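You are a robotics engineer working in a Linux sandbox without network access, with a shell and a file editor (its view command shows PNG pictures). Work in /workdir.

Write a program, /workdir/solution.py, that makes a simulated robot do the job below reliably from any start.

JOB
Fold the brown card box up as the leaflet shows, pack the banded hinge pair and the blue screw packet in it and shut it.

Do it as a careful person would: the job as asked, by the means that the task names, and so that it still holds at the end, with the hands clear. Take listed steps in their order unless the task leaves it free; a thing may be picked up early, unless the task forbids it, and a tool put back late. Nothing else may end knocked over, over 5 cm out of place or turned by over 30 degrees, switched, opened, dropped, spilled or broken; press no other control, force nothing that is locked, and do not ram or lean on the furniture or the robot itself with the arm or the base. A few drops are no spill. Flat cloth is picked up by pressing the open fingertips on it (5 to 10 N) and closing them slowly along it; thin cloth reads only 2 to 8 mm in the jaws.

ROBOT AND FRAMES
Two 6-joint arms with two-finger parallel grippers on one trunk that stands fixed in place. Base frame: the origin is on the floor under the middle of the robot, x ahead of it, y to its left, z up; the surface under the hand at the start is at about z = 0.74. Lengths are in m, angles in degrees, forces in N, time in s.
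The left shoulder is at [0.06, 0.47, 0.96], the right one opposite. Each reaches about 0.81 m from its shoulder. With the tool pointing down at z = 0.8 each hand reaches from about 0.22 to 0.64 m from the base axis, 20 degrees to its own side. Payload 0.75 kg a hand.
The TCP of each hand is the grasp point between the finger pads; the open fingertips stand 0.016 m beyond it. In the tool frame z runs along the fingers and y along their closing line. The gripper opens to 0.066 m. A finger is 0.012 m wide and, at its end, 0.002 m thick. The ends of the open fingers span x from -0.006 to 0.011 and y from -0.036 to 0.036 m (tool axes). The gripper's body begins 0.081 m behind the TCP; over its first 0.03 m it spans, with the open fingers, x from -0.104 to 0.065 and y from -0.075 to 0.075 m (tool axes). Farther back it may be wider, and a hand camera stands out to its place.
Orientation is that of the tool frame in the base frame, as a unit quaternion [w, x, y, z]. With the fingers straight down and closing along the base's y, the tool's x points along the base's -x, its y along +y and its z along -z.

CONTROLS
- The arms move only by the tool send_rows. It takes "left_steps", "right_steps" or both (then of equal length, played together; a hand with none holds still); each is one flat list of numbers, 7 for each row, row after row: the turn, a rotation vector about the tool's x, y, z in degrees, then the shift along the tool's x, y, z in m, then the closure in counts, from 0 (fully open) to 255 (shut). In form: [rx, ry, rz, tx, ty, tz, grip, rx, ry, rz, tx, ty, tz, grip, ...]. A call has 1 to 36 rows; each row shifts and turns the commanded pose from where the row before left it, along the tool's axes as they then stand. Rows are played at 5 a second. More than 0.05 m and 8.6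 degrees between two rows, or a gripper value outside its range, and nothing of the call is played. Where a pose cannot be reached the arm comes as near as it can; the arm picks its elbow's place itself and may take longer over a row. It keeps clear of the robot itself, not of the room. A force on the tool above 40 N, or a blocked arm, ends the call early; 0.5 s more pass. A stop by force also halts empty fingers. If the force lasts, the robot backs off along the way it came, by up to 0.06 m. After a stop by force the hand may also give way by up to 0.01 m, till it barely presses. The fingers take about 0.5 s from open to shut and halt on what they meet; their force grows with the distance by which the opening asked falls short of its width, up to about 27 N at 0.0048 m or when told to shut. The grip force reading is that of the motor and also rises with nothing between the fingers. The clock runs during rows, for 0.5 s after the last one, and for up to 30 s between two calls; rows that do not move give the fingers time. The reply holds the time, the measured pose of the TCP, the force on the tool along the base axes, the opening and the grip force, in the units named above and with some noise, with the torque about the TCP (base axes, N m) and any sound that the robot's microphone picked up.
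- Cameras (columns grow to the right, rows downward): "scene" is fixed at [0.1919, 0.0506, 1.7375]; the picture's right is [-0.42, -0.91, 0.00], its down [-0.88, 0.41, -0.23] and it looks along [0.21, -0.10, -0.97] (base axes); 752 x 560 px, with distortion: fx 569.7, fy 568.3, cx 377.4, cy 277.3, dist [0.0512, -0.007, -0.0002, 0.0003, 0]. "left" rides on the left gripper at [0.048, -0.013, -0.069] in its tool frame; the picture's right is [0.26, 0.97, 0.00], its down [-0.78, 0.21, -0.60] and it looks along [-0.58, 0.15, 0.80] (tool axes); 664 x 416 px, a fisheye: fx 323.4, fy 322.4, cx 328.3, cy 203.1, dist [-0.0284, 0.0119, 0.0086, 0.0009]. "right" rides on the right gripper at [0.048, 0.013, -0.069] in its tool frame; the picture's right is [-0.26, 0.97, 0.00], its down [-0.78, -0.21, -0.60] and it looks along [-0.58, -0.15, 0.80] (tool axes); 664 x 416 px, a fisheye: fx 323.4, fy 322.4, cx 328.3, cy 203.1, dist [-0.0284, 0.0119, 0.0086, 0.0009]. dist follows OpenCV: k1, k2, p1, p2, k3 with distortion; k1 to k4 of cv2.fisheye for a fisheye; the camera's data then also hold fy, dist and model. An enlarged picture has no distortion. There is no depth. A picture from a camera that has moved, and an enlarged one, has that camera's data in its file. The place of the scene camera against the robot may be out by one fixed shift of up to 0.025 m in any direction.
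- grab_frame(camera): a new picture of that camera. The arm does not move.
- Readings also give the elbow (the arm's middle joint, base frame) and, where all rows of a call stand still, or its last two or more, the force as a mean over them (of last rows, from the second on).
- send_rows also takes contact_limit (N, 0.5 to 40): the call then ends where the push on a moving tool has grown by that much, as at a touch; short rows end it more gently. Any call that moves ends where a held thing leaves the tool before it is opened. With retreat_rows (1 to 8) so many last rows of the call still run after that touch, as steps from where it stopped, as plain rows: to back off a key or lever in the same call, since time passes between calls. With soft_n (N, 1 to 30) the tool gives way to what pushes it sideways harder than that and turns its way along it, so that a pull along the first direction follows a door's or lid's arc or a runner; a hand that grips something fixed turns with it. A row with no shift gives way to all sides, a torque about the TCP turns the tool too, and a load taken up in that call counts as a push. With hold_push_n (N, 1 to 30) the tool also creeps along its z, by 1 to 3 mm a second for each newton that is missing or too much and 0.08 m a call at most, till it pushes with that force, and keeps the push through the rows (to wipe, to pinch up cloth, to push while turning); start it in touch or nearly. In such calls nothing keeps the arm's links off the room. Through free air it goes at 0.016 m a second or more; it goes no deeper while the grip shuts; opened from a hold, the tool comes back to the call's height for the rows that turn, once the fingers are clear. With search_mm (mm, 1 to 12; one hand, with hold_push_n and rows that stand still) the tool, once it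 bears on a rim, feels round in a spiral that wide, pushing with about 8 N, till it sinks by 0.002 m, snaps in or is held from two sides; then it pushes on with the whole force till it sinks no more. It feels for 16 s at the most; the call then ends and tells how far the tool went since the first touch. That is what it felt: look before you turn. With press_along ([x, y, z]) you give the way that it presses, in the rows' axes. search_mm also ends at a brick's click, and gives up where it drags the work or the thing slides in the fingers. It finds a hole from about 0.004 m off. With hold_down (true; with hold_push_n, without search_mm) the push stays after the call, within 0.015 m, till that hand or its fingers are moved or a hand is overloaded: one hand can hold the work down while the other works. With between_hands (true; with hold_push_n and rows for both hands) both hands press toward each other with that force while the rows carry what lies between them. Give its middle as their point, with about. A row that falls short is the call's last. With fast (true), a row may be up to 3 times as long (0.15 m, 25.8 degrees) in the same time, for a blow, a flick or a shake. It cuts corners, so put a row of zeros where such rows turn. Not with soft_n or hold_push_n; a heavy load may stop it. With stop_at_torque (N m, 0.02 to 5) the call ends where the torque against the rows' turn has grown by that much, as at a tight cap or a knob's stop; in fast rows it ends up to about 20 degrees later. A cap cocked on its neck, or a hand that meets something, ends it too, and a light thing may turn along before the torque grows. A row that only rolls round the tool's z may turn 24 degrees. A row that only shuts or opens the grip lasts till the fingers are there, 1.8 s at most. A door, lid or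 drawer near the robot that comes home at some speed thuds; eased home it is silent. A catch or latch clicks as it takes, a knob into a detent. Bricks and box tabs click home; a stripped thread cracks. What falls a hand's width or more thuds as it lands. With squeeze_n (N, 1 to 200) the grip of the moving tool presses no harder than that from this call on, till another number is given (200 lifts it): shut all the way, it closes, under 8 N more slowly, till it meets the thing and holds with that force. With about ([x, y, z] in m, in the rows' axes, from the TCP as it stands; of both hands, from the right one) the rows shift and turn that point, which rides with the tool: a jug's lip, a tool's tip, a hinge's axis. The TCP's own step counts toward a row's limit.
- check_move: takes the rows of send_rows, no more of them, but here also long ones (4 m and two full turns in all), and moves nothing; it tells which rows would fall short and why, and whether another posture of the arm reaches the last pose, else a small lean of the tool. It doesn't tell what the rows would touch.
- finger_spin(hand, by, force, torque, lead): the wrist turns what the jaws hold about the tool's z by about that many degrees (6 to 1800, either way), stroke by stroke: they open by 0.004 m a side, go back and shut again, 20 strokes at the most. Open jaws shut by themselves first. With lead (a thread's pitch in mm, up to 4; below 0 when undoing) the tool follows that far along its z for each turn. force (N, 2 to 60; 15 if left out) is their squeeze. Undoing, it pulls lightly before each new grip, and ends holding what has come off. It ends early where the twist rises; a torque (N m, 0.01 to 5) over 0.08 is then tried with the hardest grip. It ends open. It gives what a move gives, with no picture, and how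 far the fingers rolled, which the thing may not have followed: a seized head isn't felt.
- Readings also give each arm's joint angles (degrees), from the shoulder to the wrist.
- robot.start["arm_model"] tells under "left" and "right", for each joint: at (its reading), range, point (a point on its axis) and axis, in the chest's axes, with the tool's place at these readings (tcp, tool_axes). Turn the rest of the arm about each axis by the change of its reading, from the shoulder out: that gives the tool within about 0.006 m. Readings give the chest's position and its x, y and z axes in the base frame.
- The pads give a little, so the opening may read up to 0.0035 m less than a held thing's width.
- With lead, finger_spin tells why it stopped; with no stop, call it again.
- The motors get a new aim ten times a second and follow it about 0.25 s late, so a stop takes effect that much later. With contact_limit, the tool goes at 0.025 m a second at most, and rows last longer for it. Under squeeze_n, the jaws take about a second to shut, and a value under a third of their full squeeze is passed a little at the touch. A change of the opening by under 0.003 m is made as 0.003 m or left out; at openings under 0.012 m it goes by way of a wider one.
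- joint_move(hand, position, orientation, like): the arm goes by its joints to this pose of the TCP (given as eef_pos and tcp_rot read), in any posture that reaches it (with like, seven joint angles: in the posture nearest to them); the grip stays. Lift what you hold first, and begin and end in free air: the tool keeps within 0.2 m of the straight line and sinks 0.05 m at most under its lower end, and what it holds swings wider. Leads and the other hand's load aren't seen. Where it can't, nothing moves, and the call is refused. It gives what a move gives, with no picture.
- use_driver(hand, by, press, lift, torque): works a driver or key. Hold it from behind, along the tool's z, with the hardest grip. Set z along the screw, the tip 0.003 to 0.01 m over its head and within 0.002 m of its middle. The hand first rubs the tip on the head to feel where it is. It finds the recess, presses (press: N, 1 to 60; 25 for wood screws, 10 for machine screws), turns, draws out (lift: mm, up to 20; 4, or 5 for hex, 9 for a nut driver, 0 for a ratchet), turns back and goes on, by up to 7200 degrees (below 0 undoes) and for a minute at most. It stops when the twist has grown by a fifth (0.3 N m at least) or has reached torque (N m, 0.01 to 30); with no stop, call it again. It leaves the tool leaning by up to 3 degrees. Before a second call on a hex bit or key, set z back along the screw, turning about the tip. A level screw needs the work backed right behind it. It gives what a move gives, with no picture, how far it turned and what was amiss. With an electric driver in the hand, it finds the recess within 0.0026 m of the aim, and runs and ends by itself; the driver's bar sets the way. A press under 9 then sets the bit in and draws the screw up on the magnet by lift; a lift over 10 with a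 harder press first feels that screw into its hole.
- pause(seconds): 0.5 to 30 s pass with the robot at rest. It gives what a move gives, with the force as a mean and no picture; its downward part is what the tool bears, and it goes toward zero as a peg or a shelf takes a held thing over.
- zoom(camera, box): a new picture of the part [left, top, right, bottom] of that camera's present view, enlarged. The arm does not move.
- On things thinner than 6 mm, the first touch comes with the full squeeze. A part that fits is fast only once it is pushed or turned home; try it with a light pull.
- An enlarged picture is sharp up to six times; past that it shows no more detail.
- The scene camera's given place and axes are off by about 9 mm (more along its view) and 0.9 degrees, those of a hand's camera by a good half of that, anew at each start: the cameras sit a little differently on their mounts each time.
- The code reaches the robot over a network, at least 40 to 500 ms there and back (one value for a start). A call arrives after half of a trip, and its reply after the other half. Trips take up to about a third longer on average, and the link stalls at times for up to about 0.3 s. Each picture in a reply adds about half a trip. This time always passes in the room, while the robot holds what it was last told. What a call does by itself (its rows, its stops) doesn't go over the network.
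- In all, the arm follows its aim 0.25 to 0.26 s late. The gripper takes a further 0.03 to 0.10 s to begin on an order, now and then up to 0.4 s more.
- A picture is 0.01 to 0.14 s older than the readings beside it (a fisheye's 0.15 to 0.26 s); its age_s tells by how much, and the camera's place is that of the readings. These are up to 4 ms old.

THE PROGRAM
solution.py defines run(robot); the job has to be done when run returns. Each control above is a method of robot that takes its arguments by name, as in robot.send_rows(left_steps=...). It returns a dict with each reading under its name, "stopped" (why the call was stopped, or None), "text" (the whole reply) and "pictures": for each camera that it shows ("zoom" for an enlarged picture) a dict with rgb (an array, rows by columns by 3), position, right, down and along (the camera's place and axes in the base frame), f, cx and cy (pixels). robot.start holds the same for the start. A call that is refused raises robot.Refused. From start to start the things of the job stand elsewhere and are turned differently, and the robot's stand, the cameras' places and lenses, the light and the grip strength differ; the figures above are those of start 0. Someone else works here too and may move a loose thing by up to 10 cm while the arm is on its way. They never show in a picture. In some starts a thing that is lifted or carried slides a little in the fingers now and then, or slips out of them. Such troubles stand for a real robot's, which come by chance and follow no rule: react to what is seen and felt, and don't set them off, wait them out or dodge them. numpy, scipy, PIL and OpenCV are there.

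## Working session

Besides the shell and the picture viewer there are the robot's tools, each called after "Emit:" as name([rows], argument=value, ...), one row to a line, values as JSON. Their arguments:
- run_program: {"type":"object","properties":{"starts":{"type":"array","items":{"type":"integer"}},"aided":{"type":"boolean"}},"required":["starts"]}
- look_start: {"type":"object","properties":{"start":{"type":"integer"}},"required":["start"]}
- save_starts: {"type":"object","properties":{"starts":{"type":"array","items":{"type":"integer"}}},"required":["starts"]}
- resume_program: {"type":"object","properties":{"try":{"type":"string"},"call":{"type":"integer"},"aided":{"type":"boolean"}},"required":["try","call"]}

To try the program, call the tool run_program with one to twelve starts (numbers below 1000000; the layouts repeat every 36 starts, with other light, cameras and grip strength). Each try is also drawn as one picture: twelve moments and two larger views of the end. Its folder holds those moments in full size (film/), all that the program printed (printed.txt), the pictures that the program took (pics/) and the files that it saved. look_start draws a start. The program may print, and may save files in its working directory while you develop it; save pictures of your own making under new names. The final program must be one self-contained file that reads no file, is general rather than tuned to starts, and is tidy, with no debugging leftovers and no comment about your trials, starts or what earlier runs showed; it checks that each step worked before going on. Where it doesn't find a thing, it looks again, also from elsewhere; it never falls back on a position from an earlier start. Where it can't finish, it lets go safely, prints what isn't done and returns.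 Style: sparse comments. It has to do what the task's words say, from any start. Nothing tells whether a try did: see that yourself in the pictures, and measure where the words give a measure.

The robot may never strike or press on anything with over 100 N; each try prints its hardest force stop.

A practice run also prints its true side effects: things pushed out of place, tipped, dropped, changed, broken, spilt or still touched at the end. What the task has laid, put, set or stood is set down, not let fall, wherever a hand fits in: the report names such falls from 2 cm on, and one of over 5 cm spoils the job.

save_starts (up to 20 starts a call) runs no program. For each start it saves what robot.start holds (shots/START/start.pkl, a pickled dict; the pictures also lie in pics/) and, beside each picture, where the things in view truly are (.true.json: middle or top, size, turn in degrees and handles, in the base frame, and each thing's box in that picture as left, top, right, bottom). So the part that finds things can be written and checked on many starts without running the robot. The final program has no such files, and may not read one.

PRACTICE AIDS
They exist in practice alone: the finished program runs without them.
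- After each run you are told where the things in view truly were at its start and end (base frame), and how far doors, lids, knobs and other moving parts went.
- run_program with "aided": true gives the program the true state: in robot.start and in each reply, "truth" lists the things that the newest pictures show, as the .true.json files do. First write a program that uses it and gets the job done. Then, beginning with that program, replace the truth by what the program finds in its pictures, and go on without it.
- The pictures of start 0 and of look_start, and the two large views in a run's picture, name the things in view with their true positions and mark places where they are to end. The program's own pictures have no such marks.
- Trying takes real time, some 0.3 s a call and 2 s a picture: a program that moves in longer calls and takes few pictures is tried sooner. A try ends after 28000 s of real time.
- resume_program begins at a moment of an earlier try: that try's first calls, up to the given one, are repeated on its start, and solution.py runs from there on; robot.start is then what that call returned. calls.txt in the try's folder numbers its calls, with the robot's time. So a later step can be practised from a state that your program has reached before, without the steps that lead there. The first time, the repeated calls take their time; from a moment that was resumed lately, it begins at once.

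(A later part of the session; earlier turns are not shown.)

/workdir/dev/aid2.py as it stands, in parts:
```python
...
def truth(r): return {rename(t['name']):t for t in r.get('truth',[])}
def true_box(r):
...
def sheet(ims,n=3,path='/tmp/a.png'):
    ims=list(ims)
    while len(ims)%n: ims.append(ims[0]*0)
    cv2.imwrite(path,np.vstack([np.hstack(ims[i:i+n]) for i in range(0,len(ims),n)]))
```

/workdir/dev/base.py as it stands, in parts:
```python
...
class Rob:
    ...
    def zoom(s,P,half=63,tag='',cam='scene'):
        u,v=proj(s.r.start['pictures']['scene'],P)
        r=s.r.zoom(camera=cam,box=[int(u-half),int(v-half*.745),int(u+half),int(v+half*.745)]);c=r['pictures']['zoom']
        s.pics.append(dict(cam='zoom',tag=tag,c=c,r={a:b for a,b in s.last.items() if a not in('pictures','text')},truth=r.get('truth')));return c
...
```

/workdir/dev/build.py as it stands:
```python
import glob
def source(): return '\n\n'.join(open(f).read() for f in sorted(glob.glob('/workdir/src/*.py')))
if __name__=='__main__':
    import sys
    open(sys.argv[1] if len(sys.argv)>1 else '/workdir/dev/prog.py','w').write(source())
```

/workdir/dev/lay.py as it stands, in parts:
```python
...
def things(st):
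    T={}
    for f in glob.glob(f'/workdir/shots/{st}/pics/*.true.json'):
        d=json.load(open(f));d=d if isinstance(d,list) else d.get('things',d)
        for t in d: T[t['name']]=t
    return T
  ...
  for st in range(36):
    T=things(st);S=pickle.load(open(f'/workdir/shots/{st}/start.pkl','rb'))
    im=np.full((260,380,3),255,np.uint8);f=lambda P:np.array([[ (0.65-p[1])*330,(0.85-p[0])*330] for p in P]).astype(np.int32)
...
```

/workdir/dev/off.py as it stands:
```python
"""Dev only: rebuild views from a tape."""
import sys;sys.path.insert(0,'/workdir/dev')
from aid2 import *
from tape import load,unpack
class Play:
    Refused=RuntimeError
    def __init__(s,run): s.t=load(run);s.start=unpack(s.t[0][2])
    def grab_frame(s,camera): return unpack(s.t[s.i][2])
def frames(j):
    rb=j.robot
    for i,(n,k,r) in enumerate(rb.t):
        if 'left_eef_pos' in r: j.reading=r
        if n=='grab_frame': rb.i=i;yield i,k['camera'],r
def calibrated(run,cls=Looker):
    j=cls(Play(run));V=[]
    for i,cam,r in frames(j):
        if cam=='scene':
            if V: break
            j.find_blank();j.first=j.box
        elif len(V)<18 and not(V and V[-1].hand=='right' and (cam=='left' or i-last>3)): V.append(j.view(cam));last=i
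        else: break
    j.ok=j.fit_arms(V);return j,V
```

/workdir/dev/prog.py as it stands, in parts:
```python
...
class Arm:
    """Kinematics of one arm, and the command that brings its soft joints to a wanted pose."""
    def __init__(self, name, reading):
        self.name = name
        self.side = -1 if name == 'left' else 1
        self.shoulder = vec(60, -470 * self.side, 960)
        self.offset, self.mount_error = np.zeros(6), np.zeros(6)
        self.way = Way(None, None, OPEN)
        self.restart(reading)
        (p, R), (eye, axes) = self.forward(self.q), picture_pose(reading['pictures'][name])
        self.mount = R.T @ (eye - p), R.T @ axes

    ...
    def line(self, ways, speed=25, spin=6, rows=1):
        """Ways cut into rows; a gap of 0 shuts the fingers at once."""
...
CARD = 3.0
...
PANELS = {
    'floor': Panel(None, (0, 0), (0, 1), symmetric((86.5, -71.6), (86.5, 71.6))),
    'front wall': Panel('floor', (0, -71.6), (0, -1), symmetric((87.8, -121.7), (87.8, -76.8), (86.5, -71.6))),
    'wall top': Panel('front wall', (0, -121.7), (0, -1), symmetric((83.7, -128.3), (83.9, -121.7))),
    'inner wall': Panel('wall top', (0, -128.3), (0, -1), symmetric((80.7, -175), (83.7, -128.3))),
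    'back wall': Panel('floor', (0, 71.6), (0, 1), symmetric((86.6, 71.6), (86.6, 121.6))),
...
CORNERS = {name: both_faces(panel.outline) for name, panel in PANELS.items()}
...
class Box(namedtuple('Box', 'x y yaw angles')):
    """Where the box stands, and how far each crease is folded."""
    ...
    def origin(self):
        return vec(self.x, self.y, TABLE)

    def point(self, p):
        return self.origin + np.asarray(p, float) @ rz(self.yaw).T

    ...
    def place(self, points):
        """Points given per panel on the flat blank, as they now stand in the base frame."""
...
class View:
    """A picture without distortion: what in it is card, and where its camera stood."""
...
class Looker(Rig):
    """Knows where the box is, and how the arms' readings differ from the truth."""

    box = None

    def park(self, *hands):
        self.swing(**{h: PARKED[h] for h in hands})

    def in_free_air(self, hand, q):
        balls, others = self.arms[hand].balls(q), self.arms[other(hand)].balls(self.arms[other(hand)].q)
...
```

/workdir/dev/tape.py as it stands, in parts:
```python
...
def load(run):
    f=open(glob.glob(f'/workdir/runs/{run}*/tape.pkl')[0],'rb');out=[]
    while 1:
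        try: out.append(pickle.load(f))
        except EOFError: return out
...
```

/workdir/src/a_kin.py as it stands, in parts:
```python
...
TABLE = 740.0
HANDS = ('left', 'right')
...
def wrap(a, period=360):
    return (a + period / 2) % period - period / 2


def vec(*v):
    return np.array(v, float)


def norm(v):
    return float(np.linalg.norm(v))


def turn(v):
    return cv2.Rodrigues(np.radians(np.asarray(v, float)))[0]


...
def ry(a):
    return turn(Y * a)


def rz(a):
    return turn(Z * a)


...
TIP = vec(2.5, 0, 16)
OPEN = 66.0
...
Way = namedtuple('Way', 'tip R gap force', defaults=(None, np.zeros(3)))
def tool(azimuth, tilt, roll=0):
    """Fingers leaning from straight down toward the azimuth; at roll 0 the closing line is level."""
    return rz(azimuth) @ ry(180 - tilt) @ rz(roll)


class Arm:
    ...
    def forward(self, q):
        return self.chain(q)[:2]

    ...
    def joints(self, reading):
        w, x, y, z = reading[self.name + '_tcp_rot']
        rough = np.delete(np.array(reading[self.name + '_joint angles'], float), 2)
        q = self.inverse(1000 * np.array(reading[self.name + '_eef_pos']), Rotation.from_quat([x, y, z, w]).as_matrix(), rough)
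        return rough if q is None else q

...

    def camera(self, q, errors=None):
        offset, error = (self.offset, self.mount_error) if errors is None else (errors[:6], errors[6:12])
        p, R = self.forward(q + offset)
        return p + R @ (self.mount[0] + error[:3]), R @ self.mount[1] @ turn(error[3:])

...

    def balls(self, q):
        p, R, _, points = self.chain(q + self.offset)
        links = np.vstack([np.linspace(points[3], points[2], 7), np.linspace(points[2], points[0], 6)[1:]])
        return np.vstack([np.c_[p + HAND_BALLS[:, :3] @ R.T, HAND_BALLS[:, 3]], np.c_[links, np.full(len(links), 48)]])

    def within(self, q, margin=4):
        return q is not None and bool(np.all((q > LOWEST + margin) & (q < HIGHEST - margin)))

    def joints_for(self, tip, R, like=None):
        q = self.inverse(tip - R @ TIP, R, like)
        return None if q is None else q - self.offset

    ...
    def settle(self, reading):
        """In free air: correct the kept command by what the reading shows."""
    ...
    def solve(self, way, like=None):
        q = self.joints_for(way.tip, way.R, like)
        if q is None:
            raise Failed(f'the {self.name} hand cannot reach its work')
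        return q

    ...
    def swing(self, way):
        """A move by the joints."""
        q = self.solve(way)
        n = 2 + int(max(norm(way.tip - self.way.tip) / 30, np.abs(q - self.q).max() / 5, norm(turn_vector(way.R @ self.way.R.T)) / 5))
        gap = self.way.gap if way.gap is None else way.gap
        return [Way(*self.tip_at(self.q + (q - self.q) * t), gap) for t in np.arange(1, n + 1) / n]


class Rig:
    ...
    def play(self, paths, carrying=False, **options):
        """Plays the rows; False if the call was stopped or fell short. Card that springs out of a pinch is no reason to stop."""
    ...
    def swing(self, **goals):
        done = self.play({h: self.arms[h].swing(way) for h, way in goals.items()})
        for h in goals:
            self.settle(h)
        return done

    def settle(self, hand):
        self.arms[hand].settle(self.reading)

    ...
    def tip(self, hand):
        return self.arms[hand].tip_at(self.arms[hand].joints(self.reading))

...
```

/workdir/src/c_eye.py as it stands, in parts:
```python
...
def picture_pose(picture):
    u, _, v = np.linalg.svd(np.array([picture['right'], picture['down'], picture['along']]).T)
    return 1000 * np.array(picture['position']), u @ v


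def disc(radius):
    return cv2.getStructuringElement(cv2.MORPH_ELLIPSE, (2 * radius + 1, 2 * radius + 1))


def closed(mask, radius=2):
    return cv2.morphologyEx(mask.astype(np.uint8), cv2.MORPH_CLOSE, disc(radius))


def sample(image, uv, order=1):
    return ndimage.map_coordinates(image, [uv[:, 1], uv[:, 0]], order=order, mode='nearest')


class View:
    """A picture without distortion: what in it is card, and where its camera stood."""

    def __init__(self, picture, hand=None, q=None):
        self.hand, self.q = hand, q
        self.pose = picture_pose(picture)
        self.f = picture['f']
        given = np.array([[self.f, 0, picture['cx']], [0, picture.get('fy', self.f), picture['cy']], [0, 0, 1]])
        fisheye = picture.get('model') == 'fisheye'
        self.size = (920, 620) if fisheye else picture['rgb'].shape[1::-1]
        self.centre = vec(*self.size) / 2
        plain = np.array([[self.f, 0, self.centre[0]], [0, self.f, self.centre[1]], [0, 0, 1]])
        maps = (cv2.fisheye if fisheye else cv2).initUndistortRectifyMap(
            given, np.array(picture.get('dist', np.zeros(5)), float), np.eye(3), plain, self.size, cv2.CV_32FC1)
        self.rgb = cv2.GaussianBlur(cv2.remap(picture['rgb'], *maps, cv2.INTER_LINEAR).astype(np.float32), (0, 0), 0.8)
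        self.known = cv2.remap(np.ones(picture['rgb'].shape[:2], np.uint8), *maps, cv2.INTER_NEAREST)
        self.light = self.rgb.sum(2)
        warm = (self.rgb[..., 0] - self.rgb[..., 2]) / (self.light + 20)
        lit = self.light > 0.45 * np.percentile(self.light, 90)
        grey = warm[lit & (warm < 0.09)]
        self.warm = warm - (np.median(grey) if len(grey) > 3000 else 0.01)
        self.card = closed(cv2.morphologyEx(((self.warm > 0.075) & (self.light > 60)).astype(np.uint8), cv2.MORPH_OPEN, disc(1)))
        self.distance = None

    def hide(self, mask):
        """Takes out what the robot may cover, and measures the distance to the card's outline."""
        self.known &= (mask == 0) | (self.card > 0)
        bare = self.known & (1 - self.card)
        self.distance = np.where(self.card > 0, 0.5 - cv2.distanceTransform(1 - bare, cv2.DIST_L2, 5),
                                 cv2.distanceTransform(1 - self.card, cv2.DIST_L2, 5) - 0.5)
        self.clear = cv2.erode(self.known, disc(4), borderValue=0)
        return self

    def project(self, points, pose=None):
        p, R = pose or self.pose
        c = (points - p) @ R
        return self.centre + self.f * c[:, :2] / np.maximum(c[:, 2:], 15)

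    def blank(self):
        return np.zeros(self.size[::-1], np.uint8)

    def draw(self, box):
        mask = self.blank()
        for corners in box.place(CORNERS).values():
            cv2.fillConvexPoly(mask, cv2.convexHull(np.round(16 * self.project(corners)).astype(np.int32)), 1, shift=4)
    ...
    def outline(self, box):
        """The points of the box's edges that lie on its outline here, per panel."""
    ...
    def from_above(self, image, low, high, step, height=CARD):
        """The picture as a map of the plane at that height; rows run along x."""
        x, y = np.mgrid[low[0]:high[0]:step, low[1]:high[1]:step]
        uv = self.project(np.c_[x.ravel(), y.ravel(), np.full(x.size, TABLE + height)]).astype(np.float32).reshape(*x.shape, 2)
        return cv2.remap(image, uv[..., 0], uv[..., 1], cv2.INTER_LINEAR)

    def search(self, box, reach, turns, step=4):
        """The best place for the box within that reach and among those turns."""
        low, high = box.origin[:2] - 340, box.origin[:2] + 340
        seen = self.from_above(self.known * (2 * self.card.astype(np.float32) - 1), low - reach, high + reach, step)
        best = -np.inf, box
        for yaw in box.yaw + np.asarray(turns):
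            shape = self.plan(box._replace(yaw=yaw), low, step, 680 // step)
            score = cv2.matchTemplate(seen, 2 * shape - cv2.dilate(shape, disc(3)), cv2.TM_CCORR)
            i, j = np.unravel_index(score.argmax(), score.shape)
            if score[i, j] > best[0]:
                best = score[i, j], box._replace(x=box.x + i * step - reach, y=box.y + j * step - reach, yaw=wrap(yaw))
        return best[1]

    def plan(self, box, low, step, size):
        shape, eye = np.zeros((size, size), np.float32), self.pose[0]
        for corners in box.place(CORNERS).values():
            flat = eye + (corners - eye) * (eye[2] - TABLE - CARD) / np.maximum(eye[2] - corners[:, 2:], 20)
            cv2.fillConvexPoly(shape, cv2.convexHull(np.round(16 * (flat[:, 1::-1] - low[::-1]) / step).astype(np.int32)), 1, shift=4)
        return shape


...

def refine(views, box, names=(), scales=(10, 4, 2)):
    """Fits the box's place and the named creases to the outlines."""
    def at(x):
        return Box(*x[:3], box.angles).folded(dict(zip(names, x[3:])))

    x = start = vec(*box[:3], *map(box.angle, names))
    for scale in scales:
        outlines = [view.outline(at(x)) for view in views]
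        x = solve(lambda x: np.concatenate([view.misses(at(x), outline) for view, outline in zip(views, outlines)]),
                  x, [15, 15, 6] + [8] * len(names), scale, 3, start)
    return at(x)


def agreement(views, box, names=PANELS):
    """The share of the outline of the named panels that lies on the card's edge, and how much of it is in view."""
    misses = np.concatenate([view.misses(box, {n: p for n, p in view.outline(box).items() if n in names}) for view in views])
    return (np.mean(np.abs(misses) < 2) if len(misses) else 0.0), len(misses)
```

View /tmp/a.png

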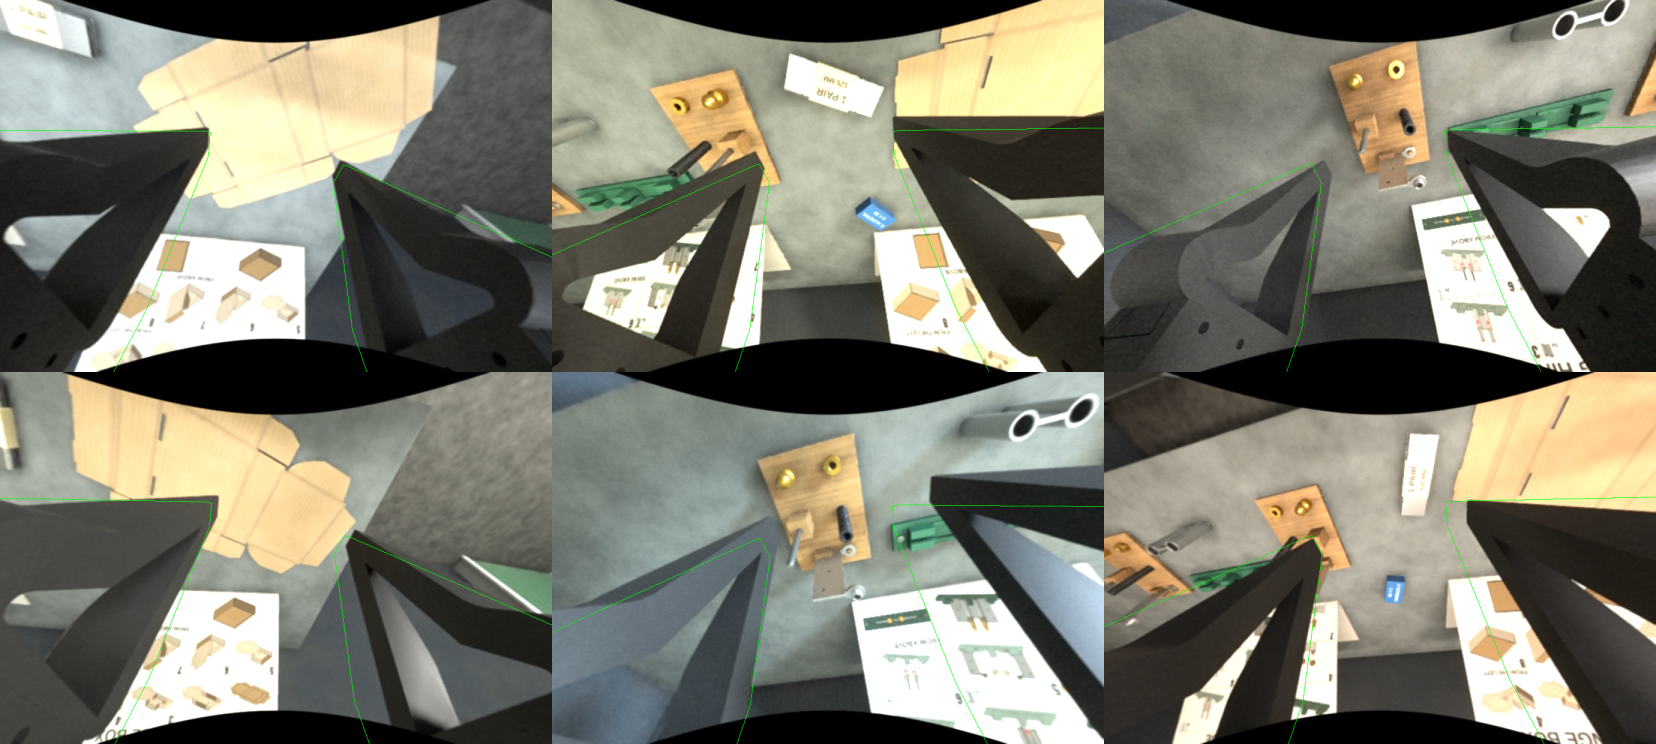

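```bash
cd /workdir; cat > /tmp/v.py <<'E'
import sys;sys.path.insert(0,'/workdir/dev')
from aid2 import *
import pickle
ims=[]
for st in (0,1,3,8,9,12,19,22,27,31,33,35):
    S=pickle.load(open(f'/workdir/shots/{st}/start.pkl','rb'))
    v=View(S['pictures']['left']);k=v.known>0
    H=np.histogram2d(v.light[k],v.warm[k],bins=(77,100),range=((0,770),(-.1,.3)))[0][::-1]
    im=cv2.applyColorMap(np.clip(np.log(np.maximum(H,6)/6)*45,0,255).astype(np.uint8),cv2.COLORMAP_INFERNO);im=cv2.resize(im,(300,231),interpolation=0)
    for w in(0,.075,.15): x=int((w+.1)/.4*300);cv2.line(im,(x,0),(x,231),(0,160,0),1)
    for l in(200,400,600): cv2.line(im,(0,231-int(l*.3)),(300,231-int(l*.3)),(0,90,0),1)
    cv2.putText(im,str(st),(3,14),0,.5,(255,255,255),1);ims.append(im)
sheet(ims,4)
E
python /tmp/v.py
```

```text
(no output)
```

View /tmp/a.png

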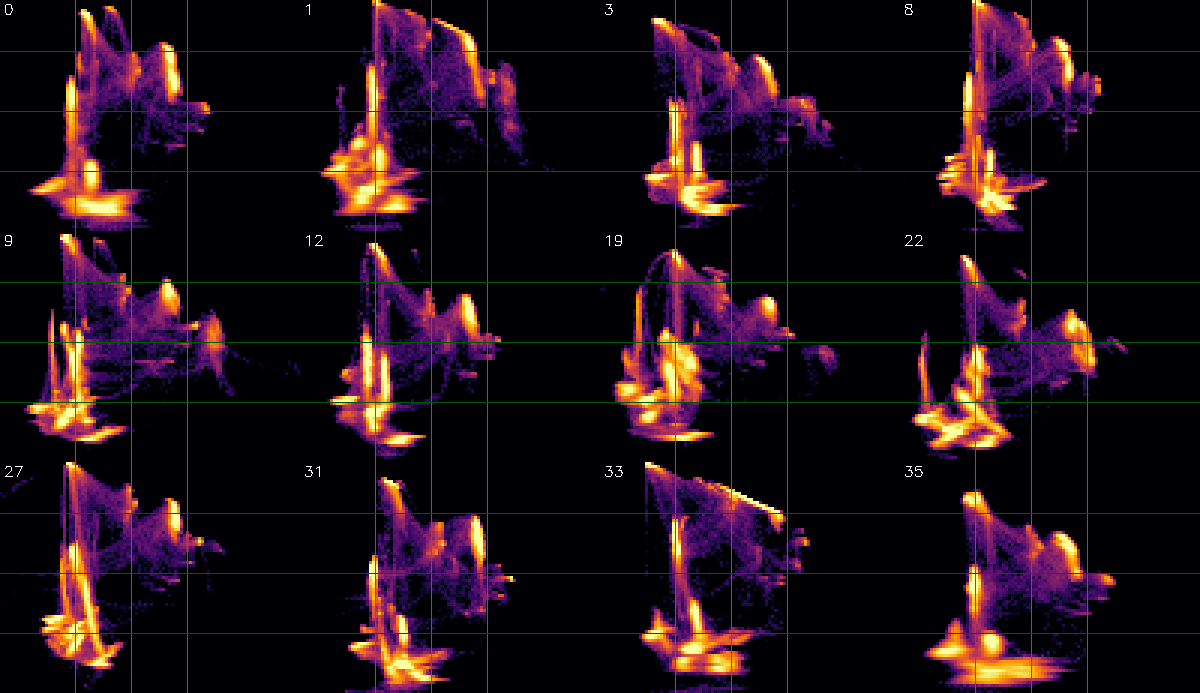

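```bash
cd /workdir; python - <<'E'
import re
s=open('src/c_eye.py').read()
a=s.index('class View:');b=s.index('    def project(')
s=s[:a]+'''class View:
    """A picture without distortion: what in it is card, and where its camera stood."""

    def __init__(self, picture, camera=None, q=None):
        self.camera, self.q = camera, q
        self.given = self.pose = picture_pose(picture)
        self.f = picture['f']
        fisheye = picture.get('model') == 'fisheye'
        self.size = (920, 620) if fisheye else picture['rgb'].shape[1::-1]
        self.centre = vec(*self.size) / 2 if fisheye else vec(picture['cx'], picture['cy'])
        lens = np.array([[self.f, 0, picture['cx']], [0, picture.get('fy', self.f), picture['cy']], [0, 0, 1]])
        plain = np.array([[self.f, 0, self.centre[0]], [0, self.f, self.centre[1]], [0, 0, 1]])
        maps = (cv2.fisheye if fisheye else cv2).initUndistortRectifyMap(
            lens, np.array(picture.get('dist', np.zeros(5)), float), np.eye(3), plain, self.size, cv2.CV_32FC1)
        self.rgb = cv2.GaussianBlur(cv2.remap(picture['rgb'], *maps, cv2.INTER_LINEAR).astype(np.float32), (0, 0), 0.8)
        red, green, blue = self.rgb.transpose(2, 0, 1)
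        unclipped = np.maximum(red, green * (green / (blue + 1)) ** 0.75)
        red = red + (unclipped - red) * np.clip((red - 235) / 12, 0, 1)
        self.light = red + green + blue
        self.bright = np.percentile(self.light, 90)
        warm = (red - blue) / (self.light + 20)
        grey = warm[(self.light > 0.4 * self.bright) & (warm < 0.09)]
        self.warm = warm - (np.median(grey) if len(grey) > 3000 else 0.01)
        self.card = closed(cv2.morphologyEx((self.warm > 0.072).astype(np.uint8), cv2.MORPH_OPEN, disc(1)))
        self.frame = cv2.remap(np.ones(picture['rgb'].shape[:2], np.uint8), *maps, cv2.INTER_NEAREST)
        self.hide(self.blank())

    def hide(self, mask):
        """Takes out what is too dark or covered by the robot, and measures the distance to the card's outline."""
        dark = self.light < self.bright * np.where(np.abs(self.warm - 0.075) < 0.035, 0.3, 0.17)
        self.known = self.frame & (mask == 0) & (1 - cv2.morphologyEx(dark.astype(np.uint8), cv2.MORPH_OPEN, disc(2)))
        card, bare = self.known & self.card, self.known & (1 - self.card)
        self.distance = cv2.distanceTransform(1 - card, cv2.DIST_L2, 5) - cv2.distanceTransform(1 - bare, cv2.DIST_L2, 5)
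        self.distance -= 0.5 * np.sign(self.distance)
        self.clear = cv2.erode(self.known, disc(4), borderValue=0)

'''+s[b:]
a=s.index('    def search(');b=s.index('    def plan(')
s=s[:a]+s[b:]
s=s.replace('''def refine(views''','''def search(views, box, reach, turns, step=4):
    """The best place for the box within that reach and among those turns."""
    low, high = box.origin[:2] - 340, box.origin[:2] + 340
    maps = [view.from_above(view.known * (2 * view.card.astype(np.float32) - 1), low - reach, high + reach, step) for view in views]
    best = -np.inf, box
    for yaw in box.yaw + np.asarray(turns):
        shapes = [view.plan(box._replace(yaw=yaw), low, step, 680 // step) for view in views]
        score = sum(cv2.matchTemplate(seen, 2 * shape - cv2.dilate(shape, disc(3)), cv2.TM_CCORR) for seen, shape in zip(maps, shapes))
        i, j = np.unravel_index(score.argmax(), score.shape)
        if score[i, j] > best[0]:
            best = score[i, j], box._replace(x=box.x + i * step - reach, y=box.y + j * step - reach, yaw=wrap(yaw))
    return best[1]


def refine(views''')
open('src/c_eye.py','w').write(s)
s=open('src/a_kin.py').read()
a=s.index('    def camera(');b=s.index('    def balls(')
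s=s[:a]+'''    def seat(self, error=None):
        """The camera in the tool frame."""
        error = self.mount_error if error is None else error
        return self.mount[0] + error[:3], self.mount[1] @ turn(error[3:6])

    def camera(self, q, errors=None):
        p, R = self.forward(q + (self.offset if errors is None else errors[:6]))
        eye, axes = self.seat(None if errors is None else errors[6:12])
        return p + R @ eye, R @ axes

    def gaze(self, target, R, distance):
        """The way from which the hand's camera sees the target between its open fingertips."""
        eye = self.seat()[0] - TIP
        return Way(target - R @ eye * (1 - distance / norm(eye)), R, OPEN)

'''+s[b:]
open('src/a_kin.py','w').write(s)
E
cat > src/d_look.py <<'E'
# ---------------------------------------------------------------- looking and calibrating

PARKED = {'left': Way(vec(300, 450, 980), tool(-50, 15), OPEN), 'right': Way(vec(300, -330, 990), tool(50, 15), OPEN)}
FINGER = vec(*[(x, y, z) for z, xs, ys in ((16, (-4, 9), (33, 36)), (-45, (-22, 27), (33, 57)), (-81, (-17, 22), (33, 58)))
               for x in xs for y in ys])
LANDMARKS = vec((80, -175, CARD), (-80, -175, CARD), (135, 0, CARD), (-135, 0, CARD), (120, 230, CARD), (-120, 230, CARD))
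RIM = np.vstack([CORNERS[name][CORNERS[name][:, 2] > 0][1::2] for name in PANELS if 'ear' in name or 'wing' in name or 'tab' in name])
# Per hand: joint offsets, the camera's shift and turn, the outline's bias. For the scene camera the last three only.
HAND_SPREAD = vec(1.5, 1, 1, 2.5, 2, 3, 5, 5, 6, 0.5, 0.5, 0.5, 0.5)
SCENE_SPREAD = vec(20, 20, 20, 1, 1, 1, 0.5)


def other(hand):
    return HANDS[1 - HANDS.index(hand)]


class Looker(Rig):
    """Knows where the box is, and how the arms' readings differ from the truth."""

    box = None
    scene_error = np.zeros(6)

    def park(self, *hands):
        self.swing(**{h: PARKED[h] for h in hands})

    def in_free_air(self, hand, q):
        balls, others = self.arms[hand].balls(q), self.arms[other(hand)].balls(self.arms[other(hand)].q)
        x, _, z, r = balls.T
        apart = np.linalg.norm(balls[:, None, :3] - others[:, :3], axis=2) - r[:, None] - others[:, 3]
        return bool(np.all(z - r - TABLE > np.clip(1.7 * (x + r - 540), 140, 300)) and apart.min() > 40)

    def pose(self, view, errors=None):
        if view.camera in HANDS:
            return self.arms[view.camera].camera(view.q[view.camera], errors)
        errors = self.scene_error if errors is None else errors
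        return view.given[0] + errors[:3], view.given[1] @ turn(errors[3:6])

    def placed(self, view):
        """Gives the view its camera's place as now known, and hides the robot in it."""
        view.pose, mask = self.pose(view), view.blank()
        for hand, arm in self.arms.items():
            if hand == view.camera:
                for side in (1, -1):
                    cv2.fillConvexPoly(mask, cv2.convexHull(np.int32(view.project(FINGER * (1, side, 1), arm.seat()))), 1)
                continue
            balls = arm.balls(view.q[hand])
            depth = (balls[:, :3] - view.pose[0]) @ view.pose[1][:, 2]
            for (u, v), r, d in zip(view.project(balls[:, :3]), balls[:, 3], depth):
                if d > r:
                    cv2.circle(mask, (int(u), int(v)), int(view.f * r / d), 1, -1)
        view.hide(cv2.dilate(mask, disc(8)))
        return view

    def view(self, camera, around=None):
        """A new picture; the scene's is enlarged around the given points."""
        if around is None:
            picture = self.robot.grab_frame(camera=camera)['pictures'][camera]
        else:
            whole = self.robot.start['pictures'][camera]
            eye, axes = picture_pose(whole)
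            c = (around - eye - self.scene_error[:3]) @ axes
            uv, size = vec(whole['cx'], whole['cy']) + whole['f'] * c[:, :2] / c[:, 2:], vec(*whole['rgb'].shape[1::-1])
            span = size * np.clip(((np.ptp(uv, axis=0) + 90) / size).max(), 0.2, 0.98)
            corner = np.clip((uv.min(0) + uv.max(0) - span) / 2, 0, size - span - 1)
            picture = self.robot.zoom(camera=camera, box=[int(x) for x in (*corner, *corner + span)])['pictures']['zoom']
        return self.placed(View(picture, camera, {h: arm.joints(self.reading) for h, arm in self.arms.items()}))

    def stand(self, **ways):
        """Swings there and comes to rest."""
        self.play({h: self.arms[h].swing(way) + [way] * 2 for h, way in ways.items()})
        for hand in ways:
            self.settle(hand)

    def telling_ways(self, hand, count):
        """Ways to see the flat blank, each chosen to tell the most about the arm's errors that the others leave open."""
        arm, rim = self.arms[hand], self.box.point(RIM)
        sample_view = self.placed(View(self.robot.start['pictures'][hand], hand, {h: a.q for h, a in self.arms.items()}))
        window = cv2.erode(sample_view.frame, disc(30), borderValue=0)
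        for side in (1, -1):
            hull = cv2.convexHull(np.int32(sample_view.project(FINGER * (1, side, 1), arm.mount)))
            cv2.polylines(cv2.fillConvexPoly(window, hull, 0), [hull], True, 0, 50)
        choices = []
        for yaw, azimuth, tilt, distance in product(range(-150, 151, 30), range(0, 360, 45), (0, 22, 44), (290, 370, 480)):
            R = rz(azimuth) @ ry(-tilt) @ rz(-azimuth) @ tool(yaw, 0) @ ry(25)
            way = arm.gaze(rim.mean(0), R, distance)
            q = arm.joints_for(way.tip, way.R)
            if (tilt or not azimuth) and arm.within(q, 10) and way.tip[0] > 250 and self.in_free_air(hand, q):
                seen = rim[sample(window, sample_view.project(rim, arm.camera(q)), 0) > 0]
                if len(seen) > 0.5 * len(rim):
                    J = np.array([(sample_view.project(seen, arm.camera(q, d)) - sample_view.project(seen, arm.camera(q, -d))).ravel() / 0.2
                                  for d in 0.1 * np.eye(12)]).T
                    choices.append((way, q, J.T @ J / 3))
        known, last = np.diag(HAND_SPREAD[:12] ** -2), arm.q
        for _ in range(count):
            choices.sort(key=lambda c: np.abs(c[1] - last).max() / 250 - np.linalg.slogdet(known + c[2])[1])
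            for i, (way, q, gain) in enumerate(choices):
                if all(self.in_free_air(hand, p) for p in np.linspace(last, q, 8)):
                    known, last = known + gain, q
                    del choices[i]
                    yield way
                    break

    def calibrate(self):
        """The flat blank is the target: its outline in many views gives each joint's offset and each camera's place."""
        views = [self.view('scene', self.box.point(RIM))]
        for hand in HANDS:
            for way in self.telling_ways(hand, 9):
                self.stand(**{hand: way})
                views.append(self.view(hand))
            self.park(hand)
        return self.fit_cameras(views)

    def fit_cameras(self, views):
        part = {'left': slice(3, 16), 'right': slice(16, 29), 'scene': slice(29, 36)}

        def project(x, view, points):
            return view.project(Box(*x[:3], {}).point(points), self.pose(view, x[part[view.camera]]))

        def marks(x):
            return np.concatenate([(project(x, view, LANDMARKS) - seen).ravel() for view, seen in zip(views, apparent)])

        def edges(x):
            return np.concatenate([sample(view.distance, project(x, view, points)) + x[part[view.camera]][-1]
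                                   for view, points in zip(views, outlines)])

        def adopt(x):
            self.box, self.scene_error = Box(*x[:3], {}), x[part['scene']][:6]
            for hand, arm in self.arms.items():
                arm.offset, arm.mount_error = x[part[hand]][:6], x[part[hand]][6:12]

        apparent = [view.project(search([view], self.box, 96, range(-15, 16, 3)).point(LANDMARKS)) for view in views]
        x = start = np.r_[self.box[:3], np.zeros(33)]
        spread = np.r_[30, 30, 5, HAND_SPREAD, HAND_SPREAD, SCENE_SPREAD]
        for scale in (60, 20, 8):
            x = solve(marks, x, spread * 4, scale, 2, start)
        for scale in (10, 5, 2.5, 1.5):
            adopt(x)
            outlines = [np.vstack([np.zeros((0, 3)), *self.placed(view).outline(self.box).values()]) for view in views]
            x = solve(edges, x, spread, scale, 3, start)
        adopt(x)
        self.fits = [agreement([self.placed(view)], self.box)[0] for view in views]
        good = np.sort(self.fits)[2] > 0.6
        self.x = x
        if not good:
            adopt(start)
        for hand in HANDS:
            self.settle(hand)
        return good

    def find_blank(self):
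        view = self.view('scene')
        self.box = refine([view], search([view], Box(420, 150, 0, {}), 240, range(0, 360, 6), 8))
        return agreement([view], self.box)[0]

    def post(self, hand):
        """Where a free hand watches from: each looks along the box from its own end."""
        side = self.arms[hand].side
        target = vec(np.clip(self.box.x, 330, 440), self.box.y + (0 if side > 0 else 115), TABLE)
        return self.arms[hand].gaze(target, tool(80 * side, 18), 420)

    def survey(self, hands=HANDS):
        self.stand(**{h: self.post(h) for h in hands})
        corners = np.vstack(list(self.box.place(CORNERS).values()))
        return [self.view('scene', corners)] + [self.view(h) for h in hands]
E
python dev/build.py; cat > /tmp/v.py <<'E'
import sys;sys.path.insert(0,'/workdir/dev')
from aid2 import *
import pickle,time
from lay import things
class Rb: pass
for st in (25,5,12,33,0,19):
    rb=Rb();rb.start=pickle.load(open(f'/workdir/shots/{st}/start.pkl','rb'));j=Looker(rb)
    j.box=true_box({'truth':list(things(st).values())});print(st,np.array(j.box[:3]))
    for h in HANDS: j.arms[h].q=j.arms[h].solve(PARKED[h])
    for h in HANDS:
        t=time.time();W=list(j.telling_ways(h,9));print(h,len(W),round(time.time()-t,1),np.ptp([j.arms[h].solve(w) for w in W],axis=0))
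for c in((400,175),(365,48),(345,15)):
    j.box=Box(*c,0,{})
    for h in HANDS: w=j.post(h);q=j.arms[h].solve(w);print(c,h,w.tip,q,j.arms[h].camera(q)[0])
E
python /tmp/v.py
```

```text
25 [354.3808 161.7509   1.3225]
left 9 0.5 [ 84.9049  67.7856  96.5459 112.7609 104.2049 279.6738]
right 9 0.3 [ 28.6282  42.9738  73.4768 149.2551  68.9559 226.3106]
5 [373.2494 155.7782 178.    ]
left 9 0.5 [ 76.9383  69.121   97.0035 146.7225  58.5995 276.2323]
right 9 0.3 [ 50.3846  52.9088  93.3827 254.8517  69.4811 241.0598]
12 [415.0215 126.9844 -16.1515]
left 9 0.5 [ 88.0568  49.2224  86.8328 184.8762  82.004  267.8804]
right 9 0.3 [ 47.5527  52.8847  73.5181 248.5484  56.0031 264.7558]
33 [398.6    129.4    -16.5891]
left 9 0.6 [ 91.6558  61.112   90.6775 181.2325 105.0239 229.7973]
right 9 0.3 [ 47.9861  59.1834  82.8813 210.6193  60.2716 265.7078]
0 [419.6     78.      34.4412]
left 9 0.5 [ 84.3516  63.2995 113.4388 183.4286  67.6721 245.8006]
right 9 0.4 [ 47.7845  53.5795  76.9839 181.1172  52.1983 235.4433]
19 [536.3329 225.6505  -3.5778]
left 9 0.6 [ 86.5821  47.5816 105.4281 225.9002  79.4691 269.7221]
right 9 0.2 [ 39.3258  19.7324  45.6862 196.3599  68.1803 231.1702]
(400, 175) left [318.9038 510.1829 961.5831] [ -22.6707  -14.049   123.1219   18.1261   75.7167 -107.9175] [ 294.4624  576.5434 1028.3656]
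(400, 175) right [316.1946 -45.8584 960.1199] [ 55.8211  16.6714  85.706    8.2913  61.3659 -27.1173] [ 290.9882 -112.2869 1026.3262]
(365, 48) left [283.9038 383.1829 961.5831] [  6.3078 -24.8861 132.2944  18.595   68.4488 -79.946 ] [ 259.4624  449.5434 1028.3656]
(365, 48) right [ 281.1946 -172.8584  960.1199] [ 48.0702  -5.4362 114.5639  11.3716  55.9844 -37.0732] [ 255.9882 -239.2869 1026.3262]
(345, 15) left [263.9038 350.1829 961.5831] [ 16.3423 -27.6722 134.3091  17.619   66.1919 -69.8026] [ 239.4624  416.5434 1028.3656]
(345, 15) right [ 261.1946 -205.8584  960.1199] [ 46.5838 -12.4324 121.8626  11.8498  55.9704 -38.8048] [ 235.9882 -272.2869 1026.3262]
```

```bash
cd /workdir; sed -i 's/tool(80 \* side, 18)/tool(92 * side, 18)/' src/d_look.py; python dev/build.py; cat > /tmp/v.py <<'E'
import sys;sys.path.insert(0,'/workdir/dev')
from off import *
ims=[]
for st in (25,19,5,27,31,8,33,12):
    j=Looker(Play(f'037_start{st}'))
    for i,cam,r in frames(j):
        v=j.view(cam);break
    im=v.from_above(v.rgb*(.5+.5*v.known[...,None]),(100,-520),(760,620),2.8,0);im=np.clip(im,0,255).astype(np.uint8)[::-1,::-1,::-1].copy()
    for x in range(200,760,100): cv2.line(im,(0,int((760-x)/2.8)),(8,int((760-x)/2.8)),(0,0,255),1)
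    for y in range(-500,620,100): cv2.line(im,(int((620-y)/2.8),0),(int((620-y)/2.8),14 if y==0 else 6),(0,0,255),1)
    cv2.putText(im,str(st),(3,230),0,.5,(0,255,255),1);ims.append(im)
sheet(ims,3)
E
python /tmp/v.py
```

```text
(no output)
```

View /tmp/a.png

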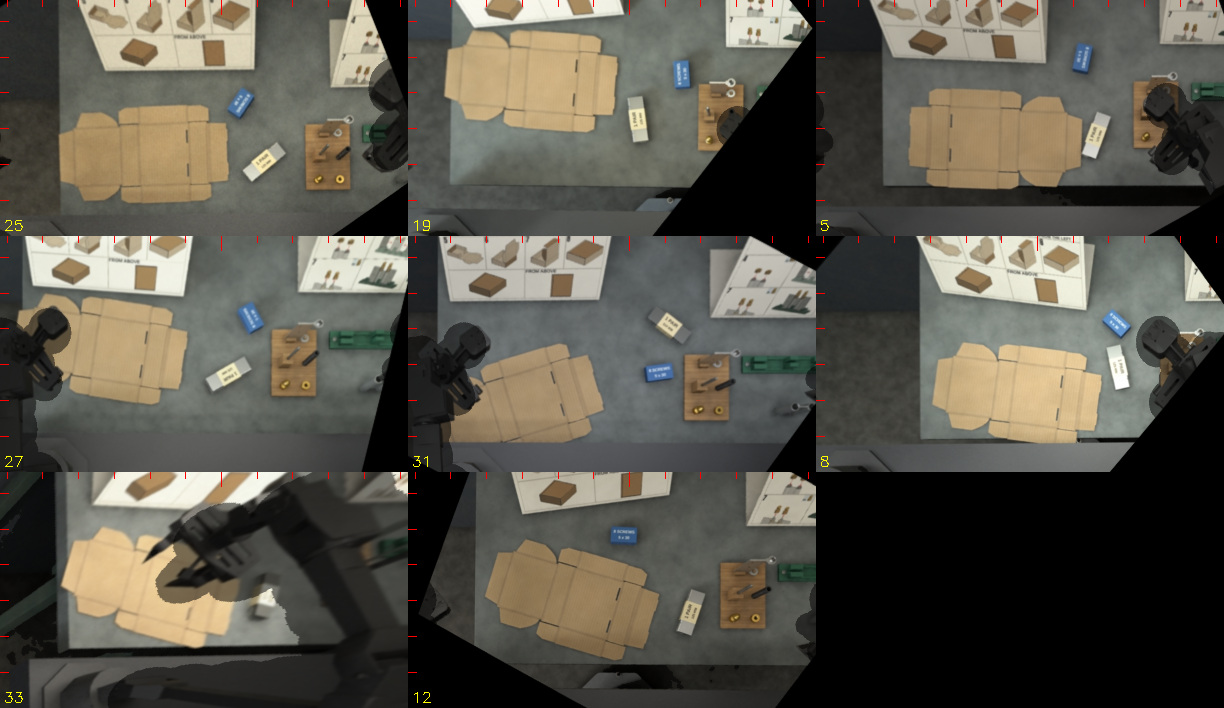

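```bash
cd /workdir; cat > /tmp/v.py <<'E'
import sys;sys.path.insert(0,'/workdir/dev')
from aid2 import *
import pickle,time
from lay import things
S=pickle.load(open(f'/workdir/shots/0/start.pkl','rb'));a=Arm('right',S)
for st in range(36):
    T=things(st);b=true_box({'truth':list(T.values())});out=f'{st:2d} box {b.x:.0f},{b.y:.0f},{b.yaw:.0f}'
    for n in('banded hinge pair','blue screw packet'):
        t=T.get(n)
        if not t: out+=' ?';continue
        c=np.array(t['centre'])*1000;yaw=t['yaw']+(90 if t['size'][1]>t['size'][0] else 0);best=None
        for tilt in range(0,50,5):
            for az in(yaw,yaw+180):
                for s in(1,-1):
                    q=a.joints_for(vec(c[0],c[1],744),tool(az,s*tilt))
                    if a.within(q) and q[2]>28 and best is None: best=tilt
        out+=f' | {n[1]} {c[0]:.0f},{c[1]:.0f},{wrap(yaw,180):.0f} t{best}'
    r=T.get('steel rod');l=T.get('leaflet')
    out+=(f" | rod {r['centre'][0]*1000:.0f},{r['centre'][1]*1000:.0f}" if r else '')+(f" lf {l['centre'][0]*1000:.0f},{l['centre'][1]*1000:.0f},{l['yaw']:.0f}" if l else '')
    print(out)
print(T['leaflet'],T['banded hinge pair'],T['blue screw packet'],[k for k in T if 'card' not in k])
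E
python /tmp/v.py
```

```text
 0 box 420,78,34 | a 337,-206,88 t0 | l 570,-271,-58 t0 | rod 437,-368
 1 box 356,138,-1 | a 424,-186,54 t0 | l 598,-180,56 t10 | rod 387,-318
 2 box 414,135,-18 | a 320,-122,89 t0 | l 493,-133,-73 t0 | rod 387,-268
 3 box 460,97,-1 | a 392,-164,62 t0 | l 638,-119,41 t30 | rod 437,-318
 4 box 399,74,-29 | a 414,-262,3 t0 | l 551,-263,-60 t0 | rod 387,-368
 5 box 373,156,178 | a 381,-181,-20 t0 | l 592,-145,-12 t15 | rod 437,-318
 6 box 420,120,17 | a 351,-124,-56 t0 | l 513,-167,-28 t0 | rod 387,-268
 7 box 457,163,-22 | a 349,-47,18 t0 | l 628,-122,10 t30 | rod 437,-722
 8 box 319,19,-8 | a 394,-216,12 t0 | l 519,-212,47 t0 | rod 387,-368
 9 box 460,148,1 | a 435,-114,-27 t0 | l 628,-76,-33 tNone | rod 387,-722
10 box 377,126,35 | a 355,-170,12 t0 | l 566,-101,85 t20 | rod 387,-268
11 box 434,248,-8 | a 369,-30,-75 t0 | l 584,-62,-89 tNone | rod 487,-168
12 box 415,127,-16 | a 390,-151,-18 t0 | l 606,37,87 tNone | rod 437,-268
13 box 467,168,9 | a 533,-100,-12 t10 | l 326,-44,-24 t0 | rod 437,-268
14 box 339,77,-22 | a 419,-179,-77 t0 | l 572,-223,31 t0 | rod 387,-822
15 box 374,244,-3 | a 344,3,23 t0 | l 561,-28,42 t25 | rod 387,-672 lf 683,-420,-90
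16 box 363,79,-18 | a 310,-248,-41 t0 | l 527,-177,-4 t0 | rod 387,-368
17 box 405,206,-26 | a 386,-88,73 t0 | l 526,-80,53 t10 | rod 437,-218
18 box 382,123,-17 | a 330,-173,67 t0 | l 520,-214,32 t0 | rod 437,-318
19 box 536,226,-4 | a 430,-19,8 t0 | l 555,-139,4 t5 | rod 437,-722
20 box 410,52,-34 | a 339,-197,58 t0 | l 616,-124,0 t25 | rod 437,-318
21 box 385,63,21 | a 395,-208,56 t0 | l 574,-100,62 t15 | rod 387,-368
22 box 367,87,-29 | a 302,-236,-50 t0 | l 636,-220,28 t15 | rod 387,-368
23 box 410,141,32 | a 350,-189,-33 t0 | l 552,-152,17 t0 | rod 337,-318
24 box 448,73,36 | a 318,-144,-14 t0 | l 586,-177,-10 t10 | rod 387,-268
25 box 354,162,1 | a 326,-119,-51 t0 | l 490,-56,-35 tNone | rod 337,-268
26 box 408,163,-37 | a 373,-64,-10 t0 | l 497,-116,2 t0 | rod 437,-218
27 box 423,286,-9 | a 354,-14,-60 t0 | l 511,-75,29 t5 | rod 387,-168
28 box 384,73,14 | a 418,-193,56 t0 | l 531,-117,57 t5 | rod 437,-318
29 box 429,180,-2 | a 362,-92,-84 t0 | l 490,-106,77 t0 | rod 437,-218
30 box 441,88,-15 | a 335,-250,30 t0 | l 554,-116,-45 tNone | rod 437,-368
31 box 303,281,17 | a 512,-91,53 t5 | l 379,-63,-82 t0 | rod 337,-672
32 box 396,185,24 | a 372,-84,-11 t0 | l 604,-105,-24 tNone | rod 437,-218
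33 box 399,129,-17 | a 374,-119,-15 t0 | l 618,-204,-18 t15
34 box 331,178,-20 | a 422,-87,45 t0 | l 591,-163,-65 tNone | rod 387,-722
35 box 513,232,20 | a 328,-39,76 t0 | l 548,-44,-80 tNone | rod 437,-722Traceback (most recent call last):
  File "/tmp/v.py", line 21, in <module>
    print(T['leaflet'],T['banded hinge pair'],T['blue screw packet'],[k for k in T if 'card' not in k])
          ~^^^^^^^^^^^
KeyError: 'leaflet'
```

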